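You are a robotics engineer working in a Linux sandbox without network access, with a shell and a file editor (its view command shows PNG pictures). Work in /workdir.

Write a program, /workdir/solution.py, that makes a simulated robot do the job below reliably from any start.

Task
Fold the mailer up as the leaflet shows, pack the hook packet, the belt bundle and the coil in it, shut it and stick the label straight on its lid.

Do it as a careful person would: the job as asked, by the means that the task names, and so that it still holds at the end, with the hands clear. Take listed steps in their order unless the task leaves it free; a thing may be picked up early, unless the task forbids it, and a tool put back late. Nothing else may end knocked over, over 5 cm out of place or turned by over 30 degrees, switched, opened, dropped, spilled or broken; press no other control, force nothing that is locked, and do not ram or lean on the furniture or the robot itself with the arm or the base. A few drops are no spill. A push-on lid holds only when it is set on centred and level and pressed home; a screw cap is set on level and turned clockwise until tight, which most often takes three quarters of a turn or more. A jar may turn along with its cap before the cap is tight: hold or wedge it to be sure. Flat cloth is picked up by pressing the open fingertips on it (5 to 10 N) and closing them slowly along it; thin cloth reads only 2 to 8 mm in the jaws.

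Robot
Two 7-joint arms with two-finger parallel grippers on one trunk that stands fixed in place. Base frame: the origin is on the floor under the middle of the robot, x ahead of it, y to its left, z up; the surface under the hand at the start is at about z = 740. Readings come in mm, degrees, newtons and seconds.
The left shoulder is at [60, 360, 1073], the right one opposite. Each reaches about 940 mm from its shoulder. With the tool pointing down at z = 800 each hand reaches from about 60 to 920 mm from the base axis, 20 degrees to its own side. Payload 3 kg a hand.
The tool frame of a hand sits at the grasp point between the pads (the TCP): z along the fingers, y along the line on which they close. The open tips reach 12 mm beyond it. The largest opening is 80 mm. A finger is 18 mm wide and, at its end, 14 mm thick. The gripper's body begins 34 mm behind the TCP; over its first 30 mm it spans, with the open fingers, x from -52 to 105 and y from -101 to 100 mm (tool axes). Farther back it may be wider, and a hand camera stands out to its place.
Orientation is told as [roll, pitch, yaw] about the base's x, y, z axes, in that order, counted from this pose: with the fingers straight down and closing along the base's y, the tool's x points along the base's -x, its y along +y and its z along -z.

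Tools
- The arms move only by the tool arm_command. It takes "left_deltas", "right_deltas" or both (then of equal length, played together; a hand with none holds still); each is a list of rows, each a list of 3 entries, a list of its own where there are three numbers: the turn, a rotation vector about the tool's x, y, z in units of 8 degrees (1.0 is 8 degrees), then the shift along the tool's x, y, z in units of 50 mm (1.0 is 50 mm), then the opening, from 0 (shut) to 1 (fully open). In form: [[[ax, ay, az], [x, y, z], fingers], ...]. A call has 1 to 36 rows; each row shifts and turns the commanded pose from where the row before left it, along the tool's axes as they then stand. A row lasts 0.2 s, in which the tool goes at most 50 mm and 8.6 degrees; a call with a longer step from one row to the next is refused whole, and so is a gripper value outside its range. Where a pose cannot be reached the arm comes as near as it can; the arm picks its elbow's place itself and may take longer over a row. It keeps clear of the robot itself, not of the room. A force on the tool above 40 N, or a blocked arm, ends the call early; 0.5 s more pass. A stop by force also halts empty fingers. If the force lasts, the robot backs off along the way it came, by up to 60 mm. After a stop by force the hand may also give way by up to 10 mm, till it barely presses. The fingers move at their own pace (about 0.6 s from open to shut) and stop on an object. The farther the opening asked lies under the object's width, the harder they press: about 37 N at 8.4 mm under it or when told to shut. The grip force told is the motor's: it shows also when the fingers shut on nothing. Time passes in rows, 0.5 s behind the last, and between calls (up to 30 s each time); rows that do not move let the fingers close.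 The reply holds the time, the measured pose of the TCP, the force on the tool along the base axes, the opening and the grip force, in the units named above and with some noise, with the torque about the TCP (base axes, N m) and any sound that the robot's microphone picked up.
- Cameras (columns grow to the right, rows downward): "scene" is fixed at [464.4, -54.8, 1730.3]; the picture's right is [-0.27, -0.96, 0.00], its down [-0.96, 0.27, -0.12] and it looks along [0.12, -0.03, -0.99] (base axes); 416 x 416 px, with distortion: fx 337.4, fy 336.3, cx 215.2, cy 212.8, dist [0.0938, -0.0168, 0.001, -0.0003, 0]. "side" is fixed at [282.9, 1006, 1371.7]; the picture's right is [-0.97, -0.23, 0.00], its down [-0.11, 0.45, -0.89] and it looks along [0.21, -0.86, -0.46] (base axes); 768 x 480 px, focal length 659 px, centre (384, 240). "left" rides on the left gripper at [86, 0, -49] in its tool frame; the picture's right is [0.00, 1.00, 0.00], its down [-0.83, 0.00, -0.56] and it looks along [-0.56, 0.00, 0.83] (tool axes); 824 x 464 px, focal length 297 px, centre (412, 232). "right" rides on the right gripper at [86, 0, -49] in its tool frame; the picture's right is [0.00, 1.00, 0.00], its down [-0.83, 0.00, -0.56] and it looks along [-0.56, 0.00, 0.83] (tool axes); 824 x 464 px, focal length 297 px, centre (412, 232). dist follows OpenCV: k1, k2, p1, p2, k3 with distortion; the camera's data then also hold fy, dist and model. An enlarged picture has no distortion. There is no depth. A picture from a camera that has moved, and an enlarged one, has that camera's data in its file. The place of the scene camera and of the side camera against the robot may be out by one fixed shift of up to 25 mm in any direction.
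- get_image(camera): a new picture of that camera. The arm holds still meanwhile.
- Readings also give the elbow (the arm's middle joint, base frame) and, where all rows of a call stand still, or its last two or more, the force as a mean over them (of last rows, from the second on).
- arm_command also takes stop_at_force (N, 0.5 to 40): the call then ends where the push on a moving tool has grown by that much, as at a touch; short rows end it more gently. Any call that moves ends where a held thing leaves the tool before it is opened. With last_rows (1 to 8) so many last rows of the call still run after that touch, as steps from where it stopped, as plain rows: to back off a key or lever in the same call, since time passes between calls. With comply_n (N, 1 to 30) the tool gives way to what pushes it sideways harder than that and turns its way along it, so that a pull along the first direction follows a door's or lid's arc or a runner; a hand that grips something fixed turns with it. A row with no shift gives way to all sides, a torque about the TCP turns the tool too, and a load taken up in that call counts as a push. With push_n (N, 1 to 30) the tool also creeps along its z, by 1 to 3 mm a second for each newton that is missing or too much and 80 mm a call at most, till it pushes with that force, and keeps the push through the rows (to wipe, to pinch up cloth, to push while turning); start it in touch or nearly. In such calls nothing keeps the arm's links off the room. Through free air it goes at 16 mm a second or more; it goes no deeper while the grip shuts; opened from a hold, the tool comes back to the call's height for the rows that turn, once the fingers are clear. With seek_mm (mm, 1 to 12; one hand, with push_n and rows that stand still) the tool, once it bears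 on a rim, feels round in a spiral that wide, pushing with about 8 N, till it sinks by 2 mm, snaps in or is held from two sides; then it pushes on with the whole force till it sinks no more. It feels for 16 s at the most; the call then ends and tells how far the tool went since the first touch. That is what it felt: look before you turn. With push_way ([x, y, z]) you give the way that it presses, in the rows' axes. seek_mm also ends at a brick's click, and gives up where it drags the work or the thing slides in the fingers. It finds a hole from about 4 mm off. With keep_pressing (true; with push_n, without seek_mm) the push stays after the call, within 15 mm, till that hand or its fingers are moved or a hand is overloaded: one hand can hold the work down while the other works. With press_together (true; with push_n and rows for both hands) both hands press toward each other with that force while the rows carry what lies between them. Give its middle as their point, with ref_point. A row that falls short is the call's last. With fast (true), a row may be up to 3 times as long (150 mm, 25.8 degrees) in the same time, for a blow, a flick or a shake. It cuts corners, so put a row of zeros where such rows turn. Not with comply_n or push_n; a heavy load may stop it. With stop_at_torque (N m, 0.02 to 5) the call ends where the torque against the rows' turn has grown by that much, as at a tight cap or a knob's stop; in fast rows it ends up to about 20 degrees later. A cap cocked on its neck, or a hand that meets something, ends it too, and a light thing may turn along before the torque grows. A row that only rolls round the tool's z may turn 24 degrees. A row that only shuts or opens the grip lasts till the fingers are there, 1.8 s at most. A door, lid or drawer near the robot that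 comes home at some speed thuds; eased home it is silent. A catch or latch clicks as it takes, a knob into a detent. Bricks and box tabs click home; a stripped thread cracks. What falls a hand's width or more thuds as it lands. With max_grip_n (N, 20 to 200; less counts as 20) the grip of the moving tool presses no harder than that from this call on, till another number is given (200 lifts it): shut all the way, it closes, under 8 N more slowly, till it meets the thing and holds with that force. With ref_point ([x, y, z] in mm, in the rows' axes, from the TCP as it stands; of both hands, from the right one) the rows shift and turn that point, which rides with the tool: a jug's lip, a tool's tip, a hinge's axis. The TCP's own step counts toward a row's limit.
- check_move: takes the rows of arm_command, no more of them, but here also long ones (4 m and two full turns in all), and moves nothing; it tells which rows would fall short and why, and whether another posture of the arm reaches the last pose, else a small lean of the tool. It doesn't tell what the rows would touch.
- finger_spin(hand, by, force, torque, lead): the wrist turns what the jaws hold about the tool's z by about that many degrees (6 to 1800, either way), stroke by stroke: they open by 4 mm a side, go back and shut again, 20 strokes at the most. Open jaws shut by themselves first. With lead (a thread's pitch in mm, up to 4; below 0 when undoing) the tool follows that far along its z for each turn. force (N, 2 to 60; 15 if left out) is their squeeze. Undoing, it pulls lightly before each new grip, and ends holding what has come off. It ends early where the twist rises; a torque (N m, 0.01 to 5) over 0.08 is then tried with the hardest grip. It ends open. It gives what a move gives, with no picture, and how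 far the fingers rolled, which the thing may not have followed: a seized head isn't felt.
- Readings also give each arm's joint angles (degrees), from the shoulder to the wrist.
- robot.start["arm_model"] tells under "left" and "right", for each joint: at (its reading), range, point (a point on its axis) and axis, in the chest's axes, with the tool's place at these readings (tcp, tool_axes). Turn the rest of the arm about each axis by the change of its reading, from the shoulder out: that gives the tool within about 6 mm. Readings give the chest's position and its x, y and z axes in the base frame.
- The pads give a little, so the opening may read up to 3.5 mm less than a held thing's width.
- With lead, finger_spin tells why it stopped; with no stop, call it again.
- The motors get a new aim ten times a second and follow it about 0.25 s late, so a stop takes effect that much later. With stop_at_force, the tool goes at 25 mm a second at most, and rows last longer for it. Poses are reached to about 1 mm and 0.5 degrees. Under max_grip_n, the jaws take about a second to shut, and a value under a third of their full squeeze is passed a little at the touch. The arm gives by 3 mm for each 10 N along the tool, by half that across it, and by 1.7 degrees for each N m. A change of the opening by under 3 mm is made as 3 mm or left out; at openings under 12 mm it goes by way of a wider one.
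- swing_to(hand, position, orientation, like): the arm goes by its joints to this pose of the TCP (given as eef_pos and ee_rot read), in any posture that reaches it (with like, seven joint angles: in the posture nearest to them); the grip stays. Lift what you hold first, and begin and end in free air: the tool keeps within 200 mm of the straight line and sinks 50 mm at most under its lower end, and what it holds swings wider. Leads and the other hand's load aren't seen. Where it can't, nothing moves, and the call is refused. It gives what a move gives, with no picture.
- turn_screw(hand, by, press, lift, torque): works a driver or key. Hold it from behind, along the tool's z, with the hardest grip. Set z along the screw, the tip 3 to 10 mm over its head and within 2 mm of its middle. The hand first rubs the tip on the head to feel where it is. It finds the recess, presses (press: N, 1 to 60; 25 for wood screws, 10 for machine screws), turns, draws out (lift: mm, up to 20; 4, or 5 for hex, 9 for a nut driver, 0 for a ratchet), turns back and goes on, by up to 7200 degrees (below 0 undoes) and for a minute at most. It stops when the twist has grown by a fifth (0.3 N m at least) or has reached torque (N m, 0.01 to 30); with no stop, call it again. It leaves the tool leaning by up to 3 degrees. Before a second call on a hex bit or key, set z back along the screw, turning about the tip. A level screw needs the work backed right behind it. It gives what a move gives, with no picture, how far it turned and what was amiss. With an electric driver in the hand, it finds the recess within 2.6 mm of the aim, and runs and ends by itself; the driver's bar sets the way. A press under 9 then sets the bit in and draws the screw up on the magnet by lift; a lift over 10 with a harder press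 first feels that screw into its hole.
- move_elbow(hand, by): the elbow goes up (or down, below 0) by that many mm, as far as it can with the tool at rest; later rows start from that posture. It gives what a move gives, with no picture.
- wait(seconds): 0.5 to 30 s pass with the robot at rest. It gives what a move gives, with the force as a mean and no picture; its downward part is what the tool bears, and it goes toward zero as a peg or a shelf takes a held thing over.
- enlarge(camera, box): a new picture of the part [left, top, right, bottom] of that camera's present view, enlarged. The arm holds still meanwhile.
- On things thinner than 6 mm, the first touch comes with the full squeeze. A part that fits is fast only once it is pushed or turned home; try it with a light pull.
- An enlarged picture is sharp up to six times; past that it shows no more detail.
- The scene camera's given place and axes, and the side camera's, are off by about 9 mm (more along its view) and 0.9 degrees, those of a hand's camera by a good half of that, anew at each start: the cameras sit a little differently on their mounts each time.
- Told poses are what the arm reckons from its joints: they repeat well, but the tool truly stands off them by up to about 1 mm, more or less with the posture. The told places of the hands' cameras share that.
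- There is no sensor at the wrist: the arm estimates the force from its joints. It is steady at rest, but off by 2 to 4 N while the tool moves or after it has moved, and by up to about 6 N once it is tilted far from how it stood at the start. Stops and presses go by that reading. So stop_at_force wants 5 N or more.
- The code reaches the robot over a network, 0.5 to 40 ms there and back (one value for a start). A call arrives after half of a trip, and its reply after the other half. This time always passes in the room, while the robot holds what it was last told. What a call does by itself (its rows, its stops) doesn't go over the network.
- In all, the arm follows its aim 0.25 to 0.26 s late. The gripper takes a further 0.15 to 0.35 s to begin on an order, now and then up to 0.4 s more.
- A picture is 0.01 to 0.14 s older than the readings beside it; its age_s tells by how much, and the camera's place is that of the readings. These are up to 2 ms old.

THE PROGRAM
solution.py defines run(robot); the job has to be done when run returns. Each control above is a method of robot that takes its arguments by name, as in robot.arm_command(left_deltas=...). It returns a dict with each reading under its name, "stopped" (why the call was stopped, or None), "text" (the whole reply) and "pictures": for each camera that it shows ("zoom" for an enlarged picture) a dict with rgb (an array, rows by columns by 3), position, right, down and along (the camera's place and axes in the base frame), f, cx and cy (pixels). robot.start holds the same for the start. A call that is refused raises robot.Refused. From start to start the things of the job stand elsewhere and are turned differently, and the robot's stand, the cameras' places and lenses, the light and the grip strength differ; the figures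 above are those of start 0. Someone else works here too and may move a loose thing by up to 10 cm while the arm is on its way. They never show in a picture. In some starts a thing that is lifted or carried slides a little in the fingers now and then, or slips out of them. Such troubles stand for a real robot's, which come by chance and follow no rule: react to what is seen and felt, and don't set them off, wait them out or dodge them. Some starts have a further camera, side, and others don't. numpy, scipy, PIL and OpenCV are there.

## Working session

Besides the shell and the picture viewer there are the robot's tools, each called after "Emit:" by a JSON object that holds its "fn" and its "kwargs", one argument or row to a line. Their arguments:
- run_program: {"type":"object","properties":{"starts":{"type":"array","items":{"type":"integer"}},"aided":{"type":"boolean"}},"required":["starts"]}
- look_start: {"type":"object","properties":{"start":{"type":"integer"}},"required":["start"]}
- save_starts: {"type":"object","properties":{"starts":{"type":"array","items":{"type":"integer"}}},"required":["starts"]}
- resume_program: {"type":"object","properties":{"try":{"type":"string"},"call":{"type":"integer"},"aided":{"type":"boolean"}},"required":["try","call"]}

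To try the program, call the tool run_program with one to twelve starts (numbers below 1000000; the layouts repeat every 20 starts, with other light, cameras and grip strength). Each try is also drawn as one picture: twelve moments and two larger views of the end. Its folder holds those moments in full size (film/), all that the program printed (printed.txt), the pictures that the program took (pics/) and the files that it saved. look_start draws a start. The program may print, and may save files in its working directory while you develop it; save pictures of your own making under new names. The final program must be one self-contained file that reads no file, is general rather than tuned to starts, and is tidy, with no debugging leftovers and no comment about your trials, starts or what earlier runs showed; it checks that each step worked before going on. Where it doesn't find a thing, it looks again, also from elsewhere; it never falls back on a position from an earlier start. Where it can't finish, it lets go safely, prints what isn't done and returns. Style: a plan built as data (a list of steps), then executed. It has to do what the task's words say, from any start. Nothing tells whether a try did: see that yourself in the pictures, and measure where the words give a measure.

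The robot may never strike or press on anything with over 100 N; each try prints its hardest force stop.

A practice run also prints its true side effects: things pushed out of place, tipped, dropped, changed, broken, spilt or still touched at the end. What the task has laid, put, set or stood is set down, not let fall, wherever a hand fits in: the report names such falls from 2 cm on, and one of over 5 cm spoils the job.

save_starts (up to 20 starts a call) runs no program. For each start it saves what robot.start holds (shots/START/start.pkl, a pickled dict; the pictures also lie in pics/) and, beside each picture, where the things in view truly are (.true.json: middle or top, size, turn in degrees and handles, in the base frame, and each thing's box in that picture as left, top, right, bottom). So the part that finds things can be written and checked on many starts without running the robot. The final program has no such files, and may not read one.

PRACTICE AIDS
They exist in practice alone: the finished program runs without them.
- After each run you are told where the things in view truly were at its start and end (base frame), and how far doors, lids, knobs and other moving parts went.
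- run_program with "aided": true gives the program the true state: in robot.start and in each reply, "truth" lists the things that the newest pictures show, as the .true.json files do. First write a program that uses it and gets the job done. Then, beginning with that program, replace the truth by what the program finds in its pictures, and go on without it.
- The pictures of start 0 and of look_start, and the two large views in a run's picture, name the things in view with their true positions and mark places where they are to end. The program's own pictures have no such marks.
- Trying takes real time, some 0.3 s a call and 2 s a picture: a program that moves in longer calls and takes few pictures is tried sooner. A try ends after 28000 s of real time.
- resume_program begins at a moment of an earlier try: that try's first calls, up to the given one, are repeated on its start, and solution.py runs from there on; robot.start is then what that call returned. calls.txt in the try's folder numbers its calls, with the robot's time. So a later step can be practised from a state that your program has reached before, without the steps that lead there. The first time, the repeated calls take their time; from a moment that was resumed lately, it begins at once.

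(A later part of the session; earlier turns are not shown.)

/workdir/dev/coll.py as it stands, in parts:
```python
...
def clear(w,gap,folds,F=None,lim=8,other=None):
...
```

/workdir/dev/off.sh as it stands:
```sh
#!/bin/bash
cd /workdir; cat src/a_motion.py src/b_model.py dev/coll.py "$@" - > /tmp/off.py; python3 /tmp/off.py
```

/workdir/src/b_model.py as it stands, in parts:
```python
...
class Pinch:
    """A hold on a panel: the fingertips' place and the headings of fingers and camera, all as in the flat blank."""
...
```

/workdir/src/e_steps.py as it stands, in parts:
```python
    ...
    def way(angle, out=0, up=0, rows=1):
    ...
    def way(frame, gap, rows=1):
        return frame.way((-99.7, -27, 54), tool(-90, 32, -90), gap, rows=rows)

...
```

```bash
cd /workdir/runs; ls | tr '\n' ' '; for r in 057 059; do echo; echo == $r; cat ${r}_*/printed.txt | cut -c1-260 | tail -32; done
```

```text
002_start0 003_start0 004_start0 005_start0 006_start0 007_start0 008_start0 009_start0 010_start0 011_start0 012_start0 013_start0 014_start0 015_start0 016_start0 017_start0 018_start0 019_start0 020_start0 021_start0 022_start0 023_start0 024_start0 025_start0 026_start0 027_start0 028_start0 029_start0 030_start0 031_start0 032_start0 033_start0 034_start0 035_start0 036_start0 037_start0 038_start0 039_start0 040_start0 041_start0 042_start0 043_start0 044_start0 045_start0 046_start0 047_start0 048_start0 049_start0 050_start0 051_start0 052_start0 053_start0 054_start0 055_start0 056_start0 057_start0 058_start0 059_start0 060_start0 061_start0 062_start0 063_start0 064_start0 065_start0 066_start0 067_start0 068_start0 069_start0 070_start0 071_start13 071_start2 071_start9 072_start13 072_start2 072_start8 073_start0 073_start17 073_start2 073_start7 074_start1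 074_start19 075_start0 075_start11 075_start15 075_start2 075_start8 
== 057
('pre', -3, 24)  [-1, 1, 6] 24.2 0.3 [89.1, 81.8, 84.6] [79.4  3.8] 6.0 
close stopped in row 1 (right hand): [0, -4, 2] 9.2 37.1 [90.3, 67.8, 112.1] [96.4  3.1] 8.0 ['stopped in row 1 (right hand): the force on the tool passed its limit at 40 N (the readings are from after the stop); the commanded pose is now the measured one']
deeper  [-1, -4, 20] 9.2 37.0 [90.4, 68.6, 111.4] [96.5  3. ] 8.0 
open  [1, -7, 20] 20.0 0.1 [90.5, 69.4, 107.7] [92.9  3. ] 7.0 
up  [0, 2, -1] 24.2 0.2 [88.9, 67.6, 94.7] [75.  7.] 5.0 
('pre', -3, 15)  [-8, -4, 26] 24.2 0.3 [90.4, 82.7, 81.2] [76.4  4. ] 6.0 
close  [-6, 2, 26] 20.5 35.9 [89.1, 83.4, 84.1] [80.7  3.3] 6.0 
deeper stopped in row 5 (right hand): [3, -2, 4] 12.2 4.6 [90.3, 68.7, 108.9] [93.5  3.1] 8.0 ['stopped in row 5 (right hand): the force on the tool passed its limit at 42 N (the readings are from after the stop); the commanded pose is now the measured one']
open stopped in row 5 (right hand): [0, 1, 2] 20.0 0.0 [89.7, 81.9, 97.4] [95.2  1.5] 8.0 ['heard: click, click', 'stopped in row 5 (right hand): the force on the tool passed its limit at 45 N (the readings are from after the stop); the commanded pose is now t
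up  [0, 1, 0] 24.2 0.1 [89.6, 81.9, 97.5] [95.3  1.5] 8.0 
('pre', -7, 24)  [1, 0, 5] 24.2 0.1 [90.3, 81.8, 97.5] [95.2  1.5] 8.0 
close  [-2, 2, 7] 10.3 37.6 [90.3, 82.0, 98.3] [96.4  1.4] 8.0 
deeper  [-7, -1, 20] 10.3 37.0 [90.3, 82.0, 98.3] [96.4  1.4] 8.0 
open  [-4, -2, 17] 20.0 0.1 [90.4, 94.0, 86.3] [96.4 -0. ] 8.0 
up  [0, 1, 0] 23.9 0.0 [89.6, 93.1, 86.3] [95.3  0.2] 8.0 
('pre', -7, 15)  [-6, -9, 26] 23.9 0.1 [90.4, 94.1, 86.1] [96.3 -0. ] 9.0 
close  [-5, 0, 28] 10.3 37.3 [90.3, 94.1, 86.4] [96.7 -0. ] 9.0 
deeper  [-7, -1, 39] 10.3 37.0 [90.3, 94.1, 86.3] [96.5 -0. ] 9.0 
open stopped in row 4 (right hand): [0, 2, 2] 20.0 0.0 [89.6, 93.3, 86.1] [95.3  0.2] 8.0 ['stopped in row 4 (right hand): the force on the tool passed its limit at 41 N (the readings are from after the stop); the commanded pose is now the measured one']
up  [-1, 2, 1] 24.2 0.0 [89.6, 93.3, 86.1] [95.3  0.2] 8.0 
('pre', -12, 18)  [-2, -3, 15] 24.2 0.1 [90.4, 94.1, 86.1] [96.3 -0. ] 8.0 
close  [-2, 2, 13] 12.2 37.0 [90.3, 93.9, 86.5] [96.5 -0. ] 9.0 
deeper  [-4, -1, 25] 12.2 37.0 [90.3, 93.9, 86.5] [96.5 -0. ] 9.0 
open  [-4, -6, 28] 19.8 0.2 [90.4, 94.4, 86.0] [96.5 -0.1] 8.0 
up  [-1, 1, 0] 23.7 0.0 [89.6, 93.4, 86.0] [95.3  0.1] 8.0 
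271.6 off F[0, 1, -1] w29.9 > [472, 8, 742] -89.0  bw=88 fw=90 lbe=-16 llw=4 rwt=93

== 059
close  [-2, 2, -3] 9.2 10.7 [90.0, 68.9, 111.1] [96.5  3. ] 6.0 
25  [-5, -2, 12] 9.2 11.0 [90.1, 69.4, 110.7] [96.6  3. ] 6.0 
21 stopped in row 3 (left hand):  [0, 1, -2] 9.4 11.3 [89.9, 78.2, 102.1] [96.5  1.9] 6.0 ['stopped in row 3 (left hand): the force on the tool passed its limit at 40 N (the readings are from after the stop); the commanded pose is now the measured one']
18  [-1, -2, 15] 9.4 11.7 [90.2, 79.7, 100.6] [96.5  1.7] 6.0 ['heard: click, click']
15  [-4, -4, 24] 9.4 11.2 [90.3, 79.7, 100.6] [96.5  1.7] 6.0 
13  [-5, -5, 27] 9.4 11.7 [90.3, 80.6, 99.7] [96.5  1.6] 6.0 
open  [-3, -4, 28] 20.5 0.0 [90.4, 91.6, 88.7] [96.4  0.3] 6.0 
236.1 off F[-2, 2, 0] w30.4 > [472, 6, 742] -90.0  bw=88 fw=90 lbe=-16 llw=4 rwt=91
```

```bash
cd /workdir; for s in 2 8 11 15; do echo == $s; dev/L 075_start$s 4 60 170 | grep -E "fold_back:121|wait|LOOK|ba="; done
```

```text
== 2
== 8
 88 236.8 lift_wing:1191/fold_back L[-2,-3,3] w2.5 R[2,2,3] w65.9 >477,1,752 y-90 t4 ba=13 li=12 Ro=-1
 89 238.7 fold_back:1202 R[0,0,15] w65.7 m6 >476,1,755 y-89 t3 ba=15 Ri=3
 91 244.4 fold_back:1211 L[4,0,5] w2.5 R[-4,0,27] w65.7 >473,2,743 y-89 t1 li=-2 Lw=-0 Ri=1
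 92 245.6 fold_back:1211 L[6,2,11] w2.7 m4 R[-4,-1,27] w65.7 >471,2,741 y-88 t0 li=-12
 93 246.7 fold_back:1211 L[3,2,15] w2.5 m6 R[-3,0,27] w65.7 >471,2,741 y-88 t0 li=-26
 94 247.9 fold_back:1211 L[2,2,12] w2.5 m4 R[-4,0,27] w65.7 >471,2,741 y-88 t0 
 95 249.0 fold_back:1211 L[2,2,10] w2.5 R[-4,0,27] w65.7 >471,2,741 y-88 t0 
 96 250.2 fold_back:1211 L[4,1,14] w2.5 m5 R[-4,-1,27] w65.7 >471,2,742 y-88 t0 Lbe=-4 Rbe=-3
 97 251.3 fold_back:1211 L[5,2,20] w2.5 m7 R[-3,0,27] w65.7 >471,2,742 y-88 t1 Lbe=-10 Rbe=-10
 98 260.9 wait:315/fold_back L[4,2,13] w2.5 R[-3,0,27] w65.7 >471,2,742 y-88 t1 Lbe=-20 Rbe=-20
LOOK True [0.89] 1.6s at [470.5, 0.2, -88.5] off [-1.5, -0.8, -0.5] tilt 0 | ba 80/? li -26/-26 Lbe -11/-7 Rbe -10/-7 | true fr=73 ba=15 li=-26 Lw=5 Lbe=-7 Rbe=-7
109 280.9 take:290/hold_front R[-2,-1,1] w49.8 >472,1,741 y-88 t0 ba=80
111 285.6 hold_front:1232/fold_ears R[-2,0,0] w2.7 >480,2,742 y-90 t0 fr=90 ba=76
118 302.3 nudge_back:1251/fold_ears L[0,0,3] w69.7 R[-4,-1,12] w2.7 m6 >481,2,741 y-90 t0 ba=80 Lw=7
121 317.3 wait:315/push_ear R[-5,-2,12] w2.7 >481,1,741 y-90 t0 
127 336.9 let_go:877 L[2,-3,1] w19.9 >481,1,742 y-90 t0 ba=78
== 11
 80 191.5 lift_wing:1191/fold_back L[0,-2,-1] w2.6 R[2,2,4] w66.1 >476,191,752 y-90 t3 ba=13 li=13 Ro=-1
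 83 199.1 fold_back:1211 L[7,4,2] w2.6 R[-4,-4,28] w65.8 >472,192,742 y-89 t1 li=-0 Lw=-0
 84 200.2 fold_back:1211 L[7,6,6] w2.9 m6 R[-4,-3,27] w65.8 >472,192,741 y-89 t0 li=-12
 85 201.3 fold_back:1211 L[6,5,7] w2.6 m5 R[-4,-3,27] w65.8 >472,192,741 y-89 t0 
 86 202.5 fold_back:1211 L[4,4,6] w2.6 m4 R[-4,-4,28] w65.8 >472,192,741 y-89 t0 
 87 203.6 fold_back:1211 L[4,4,6] w2.6 m4 R[-4,-4,28] w65.8 >472,192,741 y-89 t0 
 88 204.7 fold_back:1211 L[6,6,12] w2.6 m6 R[-4,-4,28] w65.8 >472,192,742 y-89 t0 Lbe=-5 Rbe=-5
 89 205.8 fold_back:1211 L[5,6,21] w2.6 m8 R[-4,-3,28] w65.8 >472,192,742 y-89 t0 Lbe=-13 Rbe=-13
 90 215.3 wait:315/fold_back L[4,5,11] w2.6 R[-4,-4,28] w65.8 >472,192,742 y-89 t0 Lbe=-26 Rbe=-26
LOOK True [0.92] 1.9s at [472.2, 190.6, -89.2] off [-1.8, -1.4, -0.2] tilt 0 | ba 82/? li -27/-27 Lbe -14/-12 Rbe -14/-12 | true fr=74 ba=15 li=-27 Lw=5 Lbe=-12 Rbe=-12
101 233.4 take:290/hold_front R[0,0,1] w49.6 >474,192,741 y-89 t0 ba=82
103 237.9 hold_front:1232/fold_ears R[-1,0,0] w2.9 >480,191,742 y-90 t0 fr=90 ba=78
107 253.8 wait:315/push_ear R[-1,-3,13] w2.9 >481,191,741 y-90 t0 
113 269.3 hook_back_ear:1261/fold_ears L[1,0,-1] w30.2 R[-1,-2,12] w2.9 m6 >480,192,741 y-89 t0 ba=82 Lbe=37
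115 278.0 push_ear:1282/fold_ears L[-1,3,2] w0.0 R[-1,-1,12] w2.9 m5 >481,192,741 y-90 t0 ba=75 li=-30 Lbe=149
116 284.5 wait:315/push_ear R[-1,-2,12] w2.9 >481,192,741 y-90 t0 
== 15
 79 199.8 lift_wing:1191/fold_back L[1,-3,2] w2.6 R[1,2,4] w65.9 >430,60,752 y-89 t4 ba=13 li=13 Ro=-0
 80 201.7 fold_back:1202 R[0,2,16] w65.9 m6 >429,60,754 y-89 t3 ba=15
 82 207.4 fold_back:1211 L[8,1,6] w2.9 R[-2,0,27] w65.9 >426,61,742 y-88 t0 li=1 Lw=0
 83 208.6 fold_back:1211 L[8,2,19] w2.9 m6 R[-2,0,27] w65.9 >426,61,741 y-88 t0 li=-14
 84 209.8 fold_back:1211 L[6,3,16] w2.6 m5 R[-2,0,26] w65.9 >426,61,741 y-88 t0 
 85 210.9 fold_back:1211 L[5,3,11] w2.6 m4 R[-2,0,26] w65.9 >426,61,741 y-88 t0 
 86 212.1 fold_back:1211 L[6,1,14] w2.6 m4 R[-2,0,27] w65.9 >426,61,741 y-88 t0 
 87 213.2 fold_back:1211 L[6,2,21] w2.6 m6 R[-2,0,25] w65.9 >426,61,742 y-88 t0 Lbe=-6 Rbe=-6
 88 214.4 fold_back:1211 L[4,3,26] w2.9 m8 R[-2,0,26] w65.9 >426,61,743 y-88 t1 Lbe=-16 Rbe=-16 Ro=-4
 89 223.9 wait:315/fold_back L[3,2,16] w2.6 R[-2,-1,29] w65.9 >426,61,743 y-88 t1 Lbe=-28 Rbe=-28
LOOK True [0.88] 1.8s at [425.6, 60.9, -88.5] off [-1.4, -0.1, 0.5] tilt 0 | ba 82/? li -26/-26 Lbe -15/-13 Rbe -15/-13 | true fr=73 ba=15 li=-26 Lw=4 Lbe=-13 Rbe=-13
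100 245.5 take:290/hold_front R[0,-1,0] w49.9 >427,61,741 y-89 t0 ba=83
104 252.3 hold_front:1232/fold_ears R[-2,1,4] w2.9 >479,61,742 y-90 t0 fr=90 ba=80
108 268.8 wait:315/push_ear R[-3,0,15] w2.9 >480,60,741 y-90 t0 
112 282.6 hook_back_ear:1261/fold_ears L[2,-2,2] w29.4 R[-2,-1,14] w2.9 m5 >479,61,741 y-90 t0 ba=83 Lbe=37
114 292.0 push_ear:1282/fold_ears L[-1,1,1] w0.0 R[-2,0,14] w2.9 m5 >480,60,741 y-90 t0 ba=76 li=-31 Lbe=150
115 298.6 wait:315/push_ear R[-2,0,14] w2.9 >480,60,741 y-90 t0 
```

```bash
cd /workdir/runs; for r in 073_start0 073_start17 073_start2 073_start7 074_start1 074_start19 075_start0 075_start2 075_start8 075_start11 075_start15; do echo -n "$r: "; awk '/^ *[0-9]+ +[0-9.]+ /{t=$2} /^-- saved/{printf "%s t=%s real=%s | ", $3,t,$8} END{print "end t=" t}' $r/log.txt; done; ls -ld --time-style=full-iso 07[345]_*; ls --time-style=full-iso -l 075_start0 075_start8| head -50; nproc
```

```text
073_start0: s0 t=31.1 real=59 | s1 t=84.8 real=116 | s2 t=137.3 real=180 | s3 t=185.9 real=244 | s4 t=249.8 real=346 | end t=249.8
073_start17: s0 t=30.8 real=58 | s1 t=70.5 real=102 | end t=176.9
073_start2: s0 t=30.9 real=56 | s1 t=90.6 real=120 | end t=125.1
073_start7: s0 t=31.5 real=61 | s1 t=54.5 real=88 | s2 t=137.4 real=189 | s3 t=191.3 real=258 | s4 t=255.2 real=360 | end t=255.2
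074_start1: 074_start19: 075_start0: s0 t=31.2 real=86 | s1 t=88.2 real=189 | s2 t=106.4 real=230 | s3 t=154.6 real=338 | s4 t=222.6 real=515 | s5 t=289.4 real=676 | s6 t=375.1 real=912 | end t=487.0
075_start2: s0 t=31.8 real=90 | s1 t=87.9 real=194 | s2 t=112.3 real=250 | end t=280.8
075_start8: s0 t=31.8 real=90 | s1 t=77.0 real=180 | s2 t=153.5 real=335 | s3 t=208.6 real=459 | s4 t=275.7 real=601 | end t=418.8
075_start11: s0 t=31.8 real=89 | s1 t=87.8 real=196 | s2 t=111.2 real=242 | s3 t=162.3 real=365 | s4 t=228.1 real=534 | end t=302.8
075_start15: s0 t=31.4 real=72 | s1 t=72.9 real=148 | s2 t=119.1 real=243 | s3 t=171.1 real=353 | s4 t=238.8 real=507 | end t=317.4
drwxr-xr-x 5 agent agent 4096 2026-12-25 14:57:46.946432476 +0000 073_start0
drwxr-xr-x 5 agent agent 4096 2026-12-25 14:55:41.266433698 +0000 073_start17
drwxr-xr-x 5 agent agent 4096 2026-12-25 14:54:35.618434336 +0000 073_start2
drwxr-xr-x 5 agent agent 4096 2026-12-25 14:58:06.614432285 +0000 073_start7
drwxr-xr-x 4 agent agent 4096 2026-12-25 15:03:43.582429009 +0000 074_start1
drwxr-xr-x 4 agent agent 4096 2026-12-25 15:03:21.178429227 +0000 074_start19
drwxr-xr-x 5 agent agent 4096 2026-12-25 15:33:14.418411795 +0000 075_start0
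drwxr-xr-x 5 agent agent 4096 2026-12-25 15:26:08.714415933 +0000 075_start11
drwxr-xr-x 5 agent agent 4096 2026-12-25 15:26:34.586415682 +0000 075_start15
drwxr-xr-x 5 agent agent 4096 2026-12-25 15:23:51.022417272 +0000 075_start2
drwxr-xr-x 5 agent agent 4096 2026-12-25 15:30:27.426413418 +0000 075_start8
075_start0:
total 2844
-rw-r--r-- 1 agent agent    4577 1970-01-01 00:00:00.000000000 +0000 calls.txt
drwxr-xr-x 2 agent agent    4096 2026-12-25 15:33:14.282411796 +0000 film
-rw-r--r-- 1 agent agent 1202112 1970-01-01 00:00:00.000000000 +0000 film.png
-rw-r--r-- 1 agent agent   16835 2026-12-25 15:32:54.110411992 +0000 log.txt
drwxr-xr-x 2 agent agent    4096 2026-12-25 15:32:52.055126737 +0000 pics
-rw-r--r-- 1 agent agent     216 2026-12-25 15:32:54.110411992 +0000 printed.txt
-rw-r--r-- 1 agent agent  222381 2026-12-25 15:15:36.894150307 +0000 s0.pkl
-rw-r--r-- 1 agent agent  223403 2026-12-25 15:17:19.718421076 +0000 s1.pkl
-rw-r--r-- 1 agent agent  223433 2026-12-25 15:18:00.752529192 +0000 s2.pkl
-rw-r--r-- 1 agent agent  223433 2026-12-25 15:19:49.236156638 +0000 s3.pkl
-rw-r--r-- 1 agent agent  223525 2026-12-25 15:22:46.172957625 +0000 s4.pkl
-rw-r--r-- 1 agent agent  223473 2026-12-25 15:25:26.744091624 +0000 s5.pkl
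-rw-r--r-- 1 agent agent  223473 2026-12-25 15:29:23.601028651 +0000 s6.pkl
-rw-r--r-- 1 agent agent   79243 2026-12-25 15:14:07.706972357 +0000 solution.py
drwxr-xr-x 2 agent agent    4096 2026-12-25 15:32:52.090412012 +0000 v

075_start8:
total 2364
-rw-r--r-- 1 agent agent    3686 1970-01-01 00:00:00.000000000 +0000 calls.txt
drwxr-xr-x 2 agent agent    4096 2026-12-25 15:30:27.178413421 +0000 film
-rw-r--r-- 1 agent agent 1172931 1970-01-01 00:00:00.000000000 +0000 film.png
-rw-r--r-- 1 agent agent   14542 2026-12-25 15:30:08.118413606 +0000 log.txt
drwxr-xr-x 2 agent agent    4096 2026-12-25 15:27:37.190318538 +0000 pics
-rw-r--r-- 1 agent agent     301 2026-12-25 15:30:06.098413626 +0000 printed.txt
-rw-r--r-- 1 agent agent  222535 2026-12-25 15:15:42.713078063 +0000 s0.pkl
-rw-r--r-- 1 agent agent  223149 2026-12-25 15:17:12.863289340 +0000 s1.pkl
-rw-r--r-- 1 agent agent  223454 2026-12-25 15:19:47.768046157 +0000 s2.pkl
-rw-r--r-- 1 agent agent  223486 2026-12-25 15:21:51.908999298 +0000 s3.pkl
-rw-r--r-- 1 agent agent  223691 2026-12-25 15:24:14.247882348 +0000 s4.pkl
-rw-r--r-- 1 agent agent   79243 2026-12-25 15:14:10.286372924 +0000 solution.py
drwxr-xr-x 2 agent agent    4096 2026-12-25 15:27:37.230415073 +0000 v
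2awk: fatal: cannot open file `074_start1/log.txt' for reading: No such file or directory
awk: fatal: cannot open file `074_start19/log.txt' for reading: No such file or directory
```

```bash
cd /workdir/runs; ls 075_start0/pics | wc -l; ls 075_start0/pics | head -12 | tr '\n' ' '; echo; head -12 075_start0/calls.txt; ls --time-style=full-iso -l 075_start0/v | awk '{print $7,$9}' | cut -c1-8,19- | tr '\n' ';'; echo; for r in 060_start0 067_start0 070_start0; do ls -l --time-style=full-iso $r/solution.py $r/printed.txt; tail -1 $r/calls.txt; grep -n -i "resum\|repeat" $r/calls.txt | head -3; done
```

```text
70
000_left.json 000_left.png 000_right.json 000_right.png 000_scene.json 000_scene.png 000_side.json 000_side.png 002_left.json 002_left.png 003_right.json 003_right.png 
1 3.7 s arm_command
2 3.8 s get_image
3 4.1 s get_image
4 8.0 s arm_command
5 8.0 s get_image
6 8.1 s get_image
7 14.4 s arm_command
8 14.4 s get_image
9 14.6 s get_image
10 31.2 s arm_command
11 31.2 s get_image
12 31.4 s get_image
 ;15:14:17 0002.pkl;15:14:21 0003.pkl;15:14:30 0005.pkl;15:14:33 0006.pkl;15:14:43 0008.pkl;15:14:46 0009.pkl;15:15:32 0011.pkl;15:15:35 0012.pkl;15:15:51 0014.pkl;15:16:20 0022.pkl;15:16:48 0031.pkl;15:17:15 0039.pkl;15:17:17 0040.pkl;15:17:31 0042.pkl;15:17:34 0043.pkl;15:17:57 0048.pkl;15:17:59 0049.pkl;15:19:45 0063.pkl;15:19:47 0064.pkl;15:22:42 0096.pkl;15:22:44 0097.pkl;15:25:22 0117.pkl;15:25:24 0118.pkl;15:29:19 0146.pkl;15:29:21 0147.pkl;15:31:51 0178.pkl;15:31:52 0179.pkl;15:32:22 0189.pkl;15:32:24 0190.pkl;15:32:50 0201.pkl;15:32:52 0202.pkl;
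-rw-r--r-- 1 agent agent  3352 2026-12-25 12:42:01.114511663 +0000 060_start0/printed.txt
-rw-r--r-- 1 agent agent 23114 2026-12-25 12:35:16.171014818 +0000 060_start0/solution.py
155 332.1 s enlarge
-rw-r--r-- 1 agent agent  1293 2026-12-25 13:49:22.170472380 +0000 067_start0/printed.txt
-rw-r--r-- 1 agent agent 27903 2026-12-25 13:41:15.256657488 +0000 067_start0/solution.py
258 572.1 s get_image
-rw-r--r-- 1 agent agent  1195 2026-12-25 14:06:01.958462660 +0000 070_start0/printed.txt
-rw-r--r-- 1 agent agent 18546 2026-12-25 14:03:00.465823396 +0000 070_start0/solution.py
306 635.9 s enlarge
```

```bash
cd /workdir; for s in 8 11 15; do echo == $s; dev/L 075_start$s 5 32 260 | grep -E "hook|push_ear|nudge|!!|J " | cut -c1-300; done; echo; dev/L 075_start2 3 22 220
```

```text
== 8
113 294.7 nudge_back:1249/fold_ears L[0,0,4] w69.7 R[-4,-1,14] w2.7 m6 >481,2,741 y-90 t0 
114 295.5 nudge_back:1249/fold_ears L[0,0,3] w69.7 R[-4,-1,13] w2.7 m6 >481,2,741 y-90 t0 
115 296.4 nudge_back:1249/fold_ears L[0,0,3] w69.7 R[-4,-2,13] w2.7 m6 >481,2,741 y-90 t0 
116 297.4 nudge_back:1249/fold_ears L[0,0,3] w69.7 R[-3,-1,13] w2.7 m6 >481,2,741 y-90 t0 
117 299.3 nudge_back:1250/fold_ears L[0,-1,4] w69.7 R[-3,-1,12] w2.7 m6 >481,2,742 y-90 t0 Lw=10
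118 302.3 nudge_back:1251/fold_ears L[0,0,3] w69.7 R[-4,-1,12] w2.7 m6 >481,2,741 y-90 t0 ba=80 Lw=7
119 307.0 push_ear:1281/fold_ears L[0,-2,3] w0.0 R[-3,0,11] w2.7 m6 >481,2,741 y-90 t0 
120 310.8 push_ear:1282/fold_ears L[-1,-1,2] w0.0 R[-4,-2,12] w2.7 m5 >481,1,742 y-90 t0 Lfe=161
121 317.3 wait:315/push_ear R[-5,-2,12] w2.7 >481,1,741 y-90 t0 
122 320.1 push_ear:1284/fold_ears L[0,-2,2] w0.0 R[-4,-2,12] w2.7 m6 >481,1,741 y-90 t0 Lfe=95
123 325.2 hook_back_ear:1258/fold_ears L[0,0,3] w69.9 R[-4,-1,12] w2.7 m6 >481,1,741 y-90 t0 
124 328.6 hook_back_ear:1259/fold_ears L[0,1,3] w30.2 R[-3,-2,11] w2.7 m5 >481,1,742 y-90 t0 Lbe=78
125 331.1 hook_back_ear:1261/fold_ears L[0,-1,4] w30.2 R[-3,-2,10] w2.7 m5 >481,1,741 y-90 t0 Lbe=39
126 335.2 push_ear:1281/fold_ears L[1,-2,2] w0.0 m69 >482,0,742 y-90 t0  stopped in row 16 (left hand): the arm was blocked (arm near the other arm)
!! Trouble at 'fold the left ears in': stopped in row 16 (left hand): the arm was blocked (arm near the other arm)
   J [[38, -12, -25, 136, 11, 52, -82], [37, -13, -24, 137, 11, 52, -83]]
== 11
105 243.5 push_ear:1281/fold_ears L[0,0,2] w0.0 R[-3,-2,13] w2.9 m5 >480,191,741 y-90 t0 
106 247.2 push_ear:1282/fold_ears L[3,2,0] w0.0 R[-2,-4,14] w2.9 m5 >481,191,741 y-90 t0 Lfe=164
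107 253.8 wait:315/push_ear R[-1,-3,13] w2.9 >481,191,741 y-90 t0 
108 256.5 push_ear:1284/fold_ears L[1,0,0] w0.0 R[-1,-4,12] w2.9 m6 >481,191,741 y-90 t0 Lfe=96
109 261.6 hook_back_ear:1258/fold_ears L[2,2,-1] w69.9 R[0,-2,12] w2.9 m6 >481,191,741 y-90 t0 
110 262.6 hook_back_ear:1258/fold_ears L[2,1,-1] w69.9 R[-1,-3,13] w2.9 m6 >481,191,741 y-90 t0 
111 263.5 hook_back_ear:1258/fold_ears L[1,0,-2] w69.9 R[0,-2,12] w2.9 m6 >481,191,741 y-90 t0 
112 266.8 hook_back_ear:1259/fold_ears L[3,3,0] w30.2 R[-1,-2,12] w2.9 m6 >480,192,741 y-89 t0 Lbe=75
113 269.3 hook_back_ear:1261/fold_ears L[1,0,-1] w30.2 R[-1,-2,12] w2.9 m6 >480,192,741 y-89 t0 ba=82 Lbe=37
114 274.0 push_ear:1281/fold_ears L[-1,0,0] w0.0 R[-1,-2,12] w2.9 m5 >480,192,741 y-90 t0 
115 278.0 push_ear:1282/fold_ears L[-1,3,2] w0.0 R[-1,-1,12] w2.9 m5 >481,192,741 y-90 t0 ba=75 li=-30 Lbe=149
116 284.5 wait:315/push_ear R[-1,-2,12] w2.9 >481,192,741 y-90 t0 
117 287.2 push_ear:1284/fold_ears L[0,-2,-1] w0.0 m6 R[-1,-1,12] w2.9 m6 >481,192,741 y-90 t0 Lbe=86 left hand : row 11 (row 11: joint 5, 6 at its end; short by 7.0 mm and 0.0 degree
118 288.2 push_ear:1284/fold_ears L[0,-2,-1] w0.0 m6 R[-1,-1,12] w2.9 m6 >481,192,741 y-90 t0 
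119 289.2 push_ear:1284/fold_ears L[-1,-2,-1] w0.0 R[-1,-2,12] w2.9 m6 >481,192,741 y-90 t0 
120 289.9 push_ear:1284/fold_ears L[-1,-2,-1] w0.0 R[-1,-2,12] w2.9 m6 >481,192,741 y-90 t0  left hand : row 1 (row 1: joint 5, 6 at its end; short by 3.0 mm and 1.0 degrees)
!! GAVE UP at fold the left ears in : a hand did not get where it was sent
== 15
106 258.0 push_ear:1281/fold_ears L[0,0,0] w0.0 R[-4,1,15] w2.9 m5 >479,61,741 y-90 t0 
107 262.2 push_ear:1282/fold_ears L[2,0,1] w0.0 R[-4,0,14] w2.9 m5 >480,60,741 y-90 t0 Lfe=161
108 268.8 wait:315/push_ear R[-3,0,15] w2.9 >480,60,741 y-90 t0 
109 271.5 push_ear:1284/fold_ears L[0,1,1] w0.0 R[-2,0,13] w2.9 m5 >480,60,741 y-90 t0 Lfe=94
110 276.7 hook_back_ear:1258/fold_ears L[2,-1,3] w70.1 R[-3,0,14] w2.9 m5 >480,60,741 y-90 t0 
111 280.0 hook_back_ear:1259/fold_ears L[4,1,4] w29.4 R[-2,-1,14] w2.9 m5 >479,61,742 y-90 t0 Lbe=74
112 282.6 hook_back_ear:1261/fold_ears L[2,-2,2] w29.4 R[-2,-1,14] w2.9 m5 >479,61,741 y-90 t0 ba=83 Lbe=37
113 288.0 push_ear:1281/fold_ears L[-1,0,0] w0.0 R[-3,0,15] w2.9 m5 >480,61,741 y-90 t0 
114 292.0 push_ear:1282/fold_ears L[-1,1,1] w0.0 R[-2,0,14] w2.9 m5 >480,60,741 y-90 t0 ba=76 li=-31 Lbe=150
115 298.6 wait:315/push_ear R[-2,0,14] w2.9 >480,60,741 y-90 t0 
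116 301.4 push_ear:1284/fold_ears L[0,0,0] w0.0 m11 R[-1,0,13] w2.9 m5 >480,60,741 y-90 t0 Lbe=87 left hand : row 11 (row 11: joint 5, 6 at its end; short by 12.0 mm and 0.0 degre
117 302.3 push_ear:1284/fold_ears L[0,0,0] w0.0 m11 R[-1,0,12] w2.9 m5 >480,60,741 y-90 t0 
118 303.1 push_ear:1284/fold_ears L[-1,0,0] w0.0 m8 R[-1,0,13] w2.9 m5 >480,60,741 y-90 t0  left hand : row 1 (row 1: joint 5, 6 at its end; short by 8.0 mm and 1.0 degrees)
119 303.8 push_ear:1284/fold_ears L[-1,-1,0] w0.0 m6 R[-1,0,12] w2.9 m5 >480,60,741 y-90 t0  left hand : row 1 (row 1: joint 5, 6 at its end; short by 6.0 mm and 1.0 degrees)
!! Trouble at 'fold the left ears in': a hand did not get where it was sent
!! GAVE UP at fold the left ears in : a hand did not get where it was sent

== 3 fold the front wall up
 50 118.1 lift_front:1142/fold_front L[-1,0,1] w0.0 R[-1,0,0] w80.1 >333,170,742 y-89 t0 
 51 120.7 lift_front:1143/fold_front L[5,2,0] w0.0 R[-4,0,2] w80.1 >329,167,742 y-89 t0 
 52 122.6 lift_front:1145/fold_front R[-3,-1,-1] w80.1 >329,167,767 y-89 t11 ba=4 li=4 fl=3
 53 126.0 lift_front:1147/fold_front L[-1,1,2] w0.0 R[-1,0,0] w80.1 >419,168,770 y-89 t11 
 54 127.7 lift_front:1148/fold_front R[-1,1,-1] w80.1 >423,162,768 y-88 t10 
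 55 132.7 lift_front:1149/fold_front R[0,0,1] w2.7 >406,158,746 y-89 t5 fr=34 li=0 stopped in row 22 (right hand): 40N
!! Trouble at 'fold the front wall up': stopped in row 22 (right hand): 40N
 56 134.2 let_go:877 L[0,0,-1] w20.1 >407,158,746 y-89 t5 
 57 136.8 let_go:879 L[-1,0,2] w20.1 >407,158,746 y-89 t5 
 58 138.7 let_go:877 R[-1,0,0] w22.6 >410,157,755 y-90 t5 fr=16
 59 141.3 let_go:879 R[0,0,-2] w22.4 >357,154,742 y-89 t0 fr=14 ba=0 fl=1 heard: thud
 60 144.9 views:837/look L[1,0,0] w80.1 R[-1,0,1] w79.7 >357,154,742 y-89 t0 
 61 145.8 views:837/look R[-1,1,1] w79.7 >357,154,742 y-89 t0 
 62 146.8 views:837/look R[-1,0,0] w79.7 >357,154,742 y-89 t0 
 63 149.1 straighten:310/views R[-1,0,0] w79.7 >357,154,742 y-89 t0 
LOOK True [0.08, 0.8] 4.7s at [355.4, 152.9, -88.8] off [-1.6, -1.1, 0.2] tilt 0 |  | true fr=14
   J [[-12, -22, 1, 145, 16, 60, -109], [22, -9, 12, 135, 18, 47, -67]]
 66 158.8 slide_blank:990/fold_front L[0,0,0] w0.0 R[1,1,1] w0.0 >357,154,742 y-89 t0 
 69 162.3 slide_blank:994/fold_front L[1,0,0] w0.0 R[1,1,-1] w0.0 >357,154,742 y-89 t0 
 70 164.7 slide_blank:998/fold_front L[-1,2,1] w0.0 R[0,1,1] w0.0 >331,169,742 y-89 t0 
 71 166.4 slide_blank:1000/fold_front L[0,0,0] w0.0 R[0,2,0] w0.0 >331,169,742 y-89 t0 
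```

```bash
cd /workdir; grep -rhoE "stopped in row [0-9]+ \([a-z ]+\): [^;(']{0,90}" runs/0[4-7]*/printed.txt runs/07*/log.txt | sed -E 's/row [0-9]+/row N/; s/[0-9]+ N/X N/; s/(left|right) hand/H/' | sort | uniq -c | sort -rn | head; grep -rhoE ".{0,60}left the tool.{0,100}" runs/0[4-7]*/printed.txt | head -3
dev/off.sh <<'E'
for spot,inw in (((-129,185),-25),((-129,191),-25),((-129,189),-32)):
  P=Pinch(("wing",L),spot,inw,inw-90)
  for b,l in ((146,-60),(152,-62),(158,-64),(164,-66),(164,-74),(168,-70)):
    f={'front':73,'back':b,'lid':l,('back ear',L):-35,('back ear',R):-35}
    w=P.way(O,f); print(spot,inw,b,l,clear(w,3,f,lim=14))
E
```

```text
     23 stopped in row N (H): the force on the tool passed its limit at X N 
      3 stopped in row N (H): the arm was blocked 
      1 stopped in row N (H): the held thing left the tool
      1 stopped in row N (H): the force on the tool passed its limit 
      1 stopped in row N (H): [3, -2, 4] 12.2 4.6 [90.3, 68.7, 108.9] [93.5  3.1] 8.0 [
      1 stopped in row N (H): [0, 2, 2] 20.0 0.0 [89.6, 93.3, 86.1] [95.3  0.2] 8.0 [
      1 stopped in row N (H): [0, 1, 2] 20.0 0.0 [89.7, 81.9, 97.4] [95.2  1.5] 8.0 [
      1 stopped in row N (H): [0, -4, 2] 9.2 37.1 [90.3, 67.8, 112.1] [96.4  3.1] 8.0 [
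      1 stopped in row N (H): [0, -1, 2] 10.6 1.2 [89.9, 69.2, 109.3] [94.6  3. ] 6.0 [
      1 stopped in row N (H):  [0, 1, -2] 9.4 11.3 [89.9, 78.2, 102.1] [96.5  1.9] 6.0 [
FAILED stopped in row 5 (right hand): the held thing left the tool; the commanded pose is now the measured one
(-129, 185) -25 146 -60 f+/wingL 0, f-/wingL -22
(-129, 185) -25 152 -62 f+/wingL -22, f-/wingL 0
(-129, 185) -25 158 -64 cam/table 14, cam/innerL 11, f+/wingL -22, f-/wingL -21
(-129, 185) -25 164 -66 cam/table 6, cam/innerL 3, f+/wingL -9, f-/wingL -22
(-129, 185) -25 164 -74 cam/table 8, cam/innerL 5, f+/wingL -22, f-/wingL 0
(-129, 185) -25 168 -70 cam/table 1, cam/innerL -30, f+/wingL -17, f-/wingL -22
(-129, 191) -25 146 -60 f+/wingL 0, f-/wingL -20
(-129, 191) -25 152 -62 f+/wingL -20, f-/wingL 0
(-129, 191) -25 158 -64 f+/wingL -20, f-/wingL -20
(-129, 191) -25 164 -66 cam/table 12, cam/innerL 9, f+/wingL -19, f-/wingL -20
(-129, 191) -25 164 -74 cam/table 14, cam/innerL 11, f+/wingL -20, f-/wingL 0
(-129, 191) -25 168 -70 cam/table 7, cam/innerL 4, f+/wingL 0, f-/wingL -20
(-129, 189) -32 146 -60 f+/wingL 0, f-/wingL -20
(-129, 189) -32 152 -62 f+/wingL -20, f-/wingL 0
(-129, 189) -32 158 -64 f+/wingL -20, f-/wingL -20
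(-129, 189) -32 164 -66 f+/wingL 0, f-/wingL -20
(-129, 189) -32 164 -74 f+/wingL -20, f-/wingL 0
(-129, 189) -32 168 -70 cam/innerL 13, f+/wingL 0, f-/wingL -20
```

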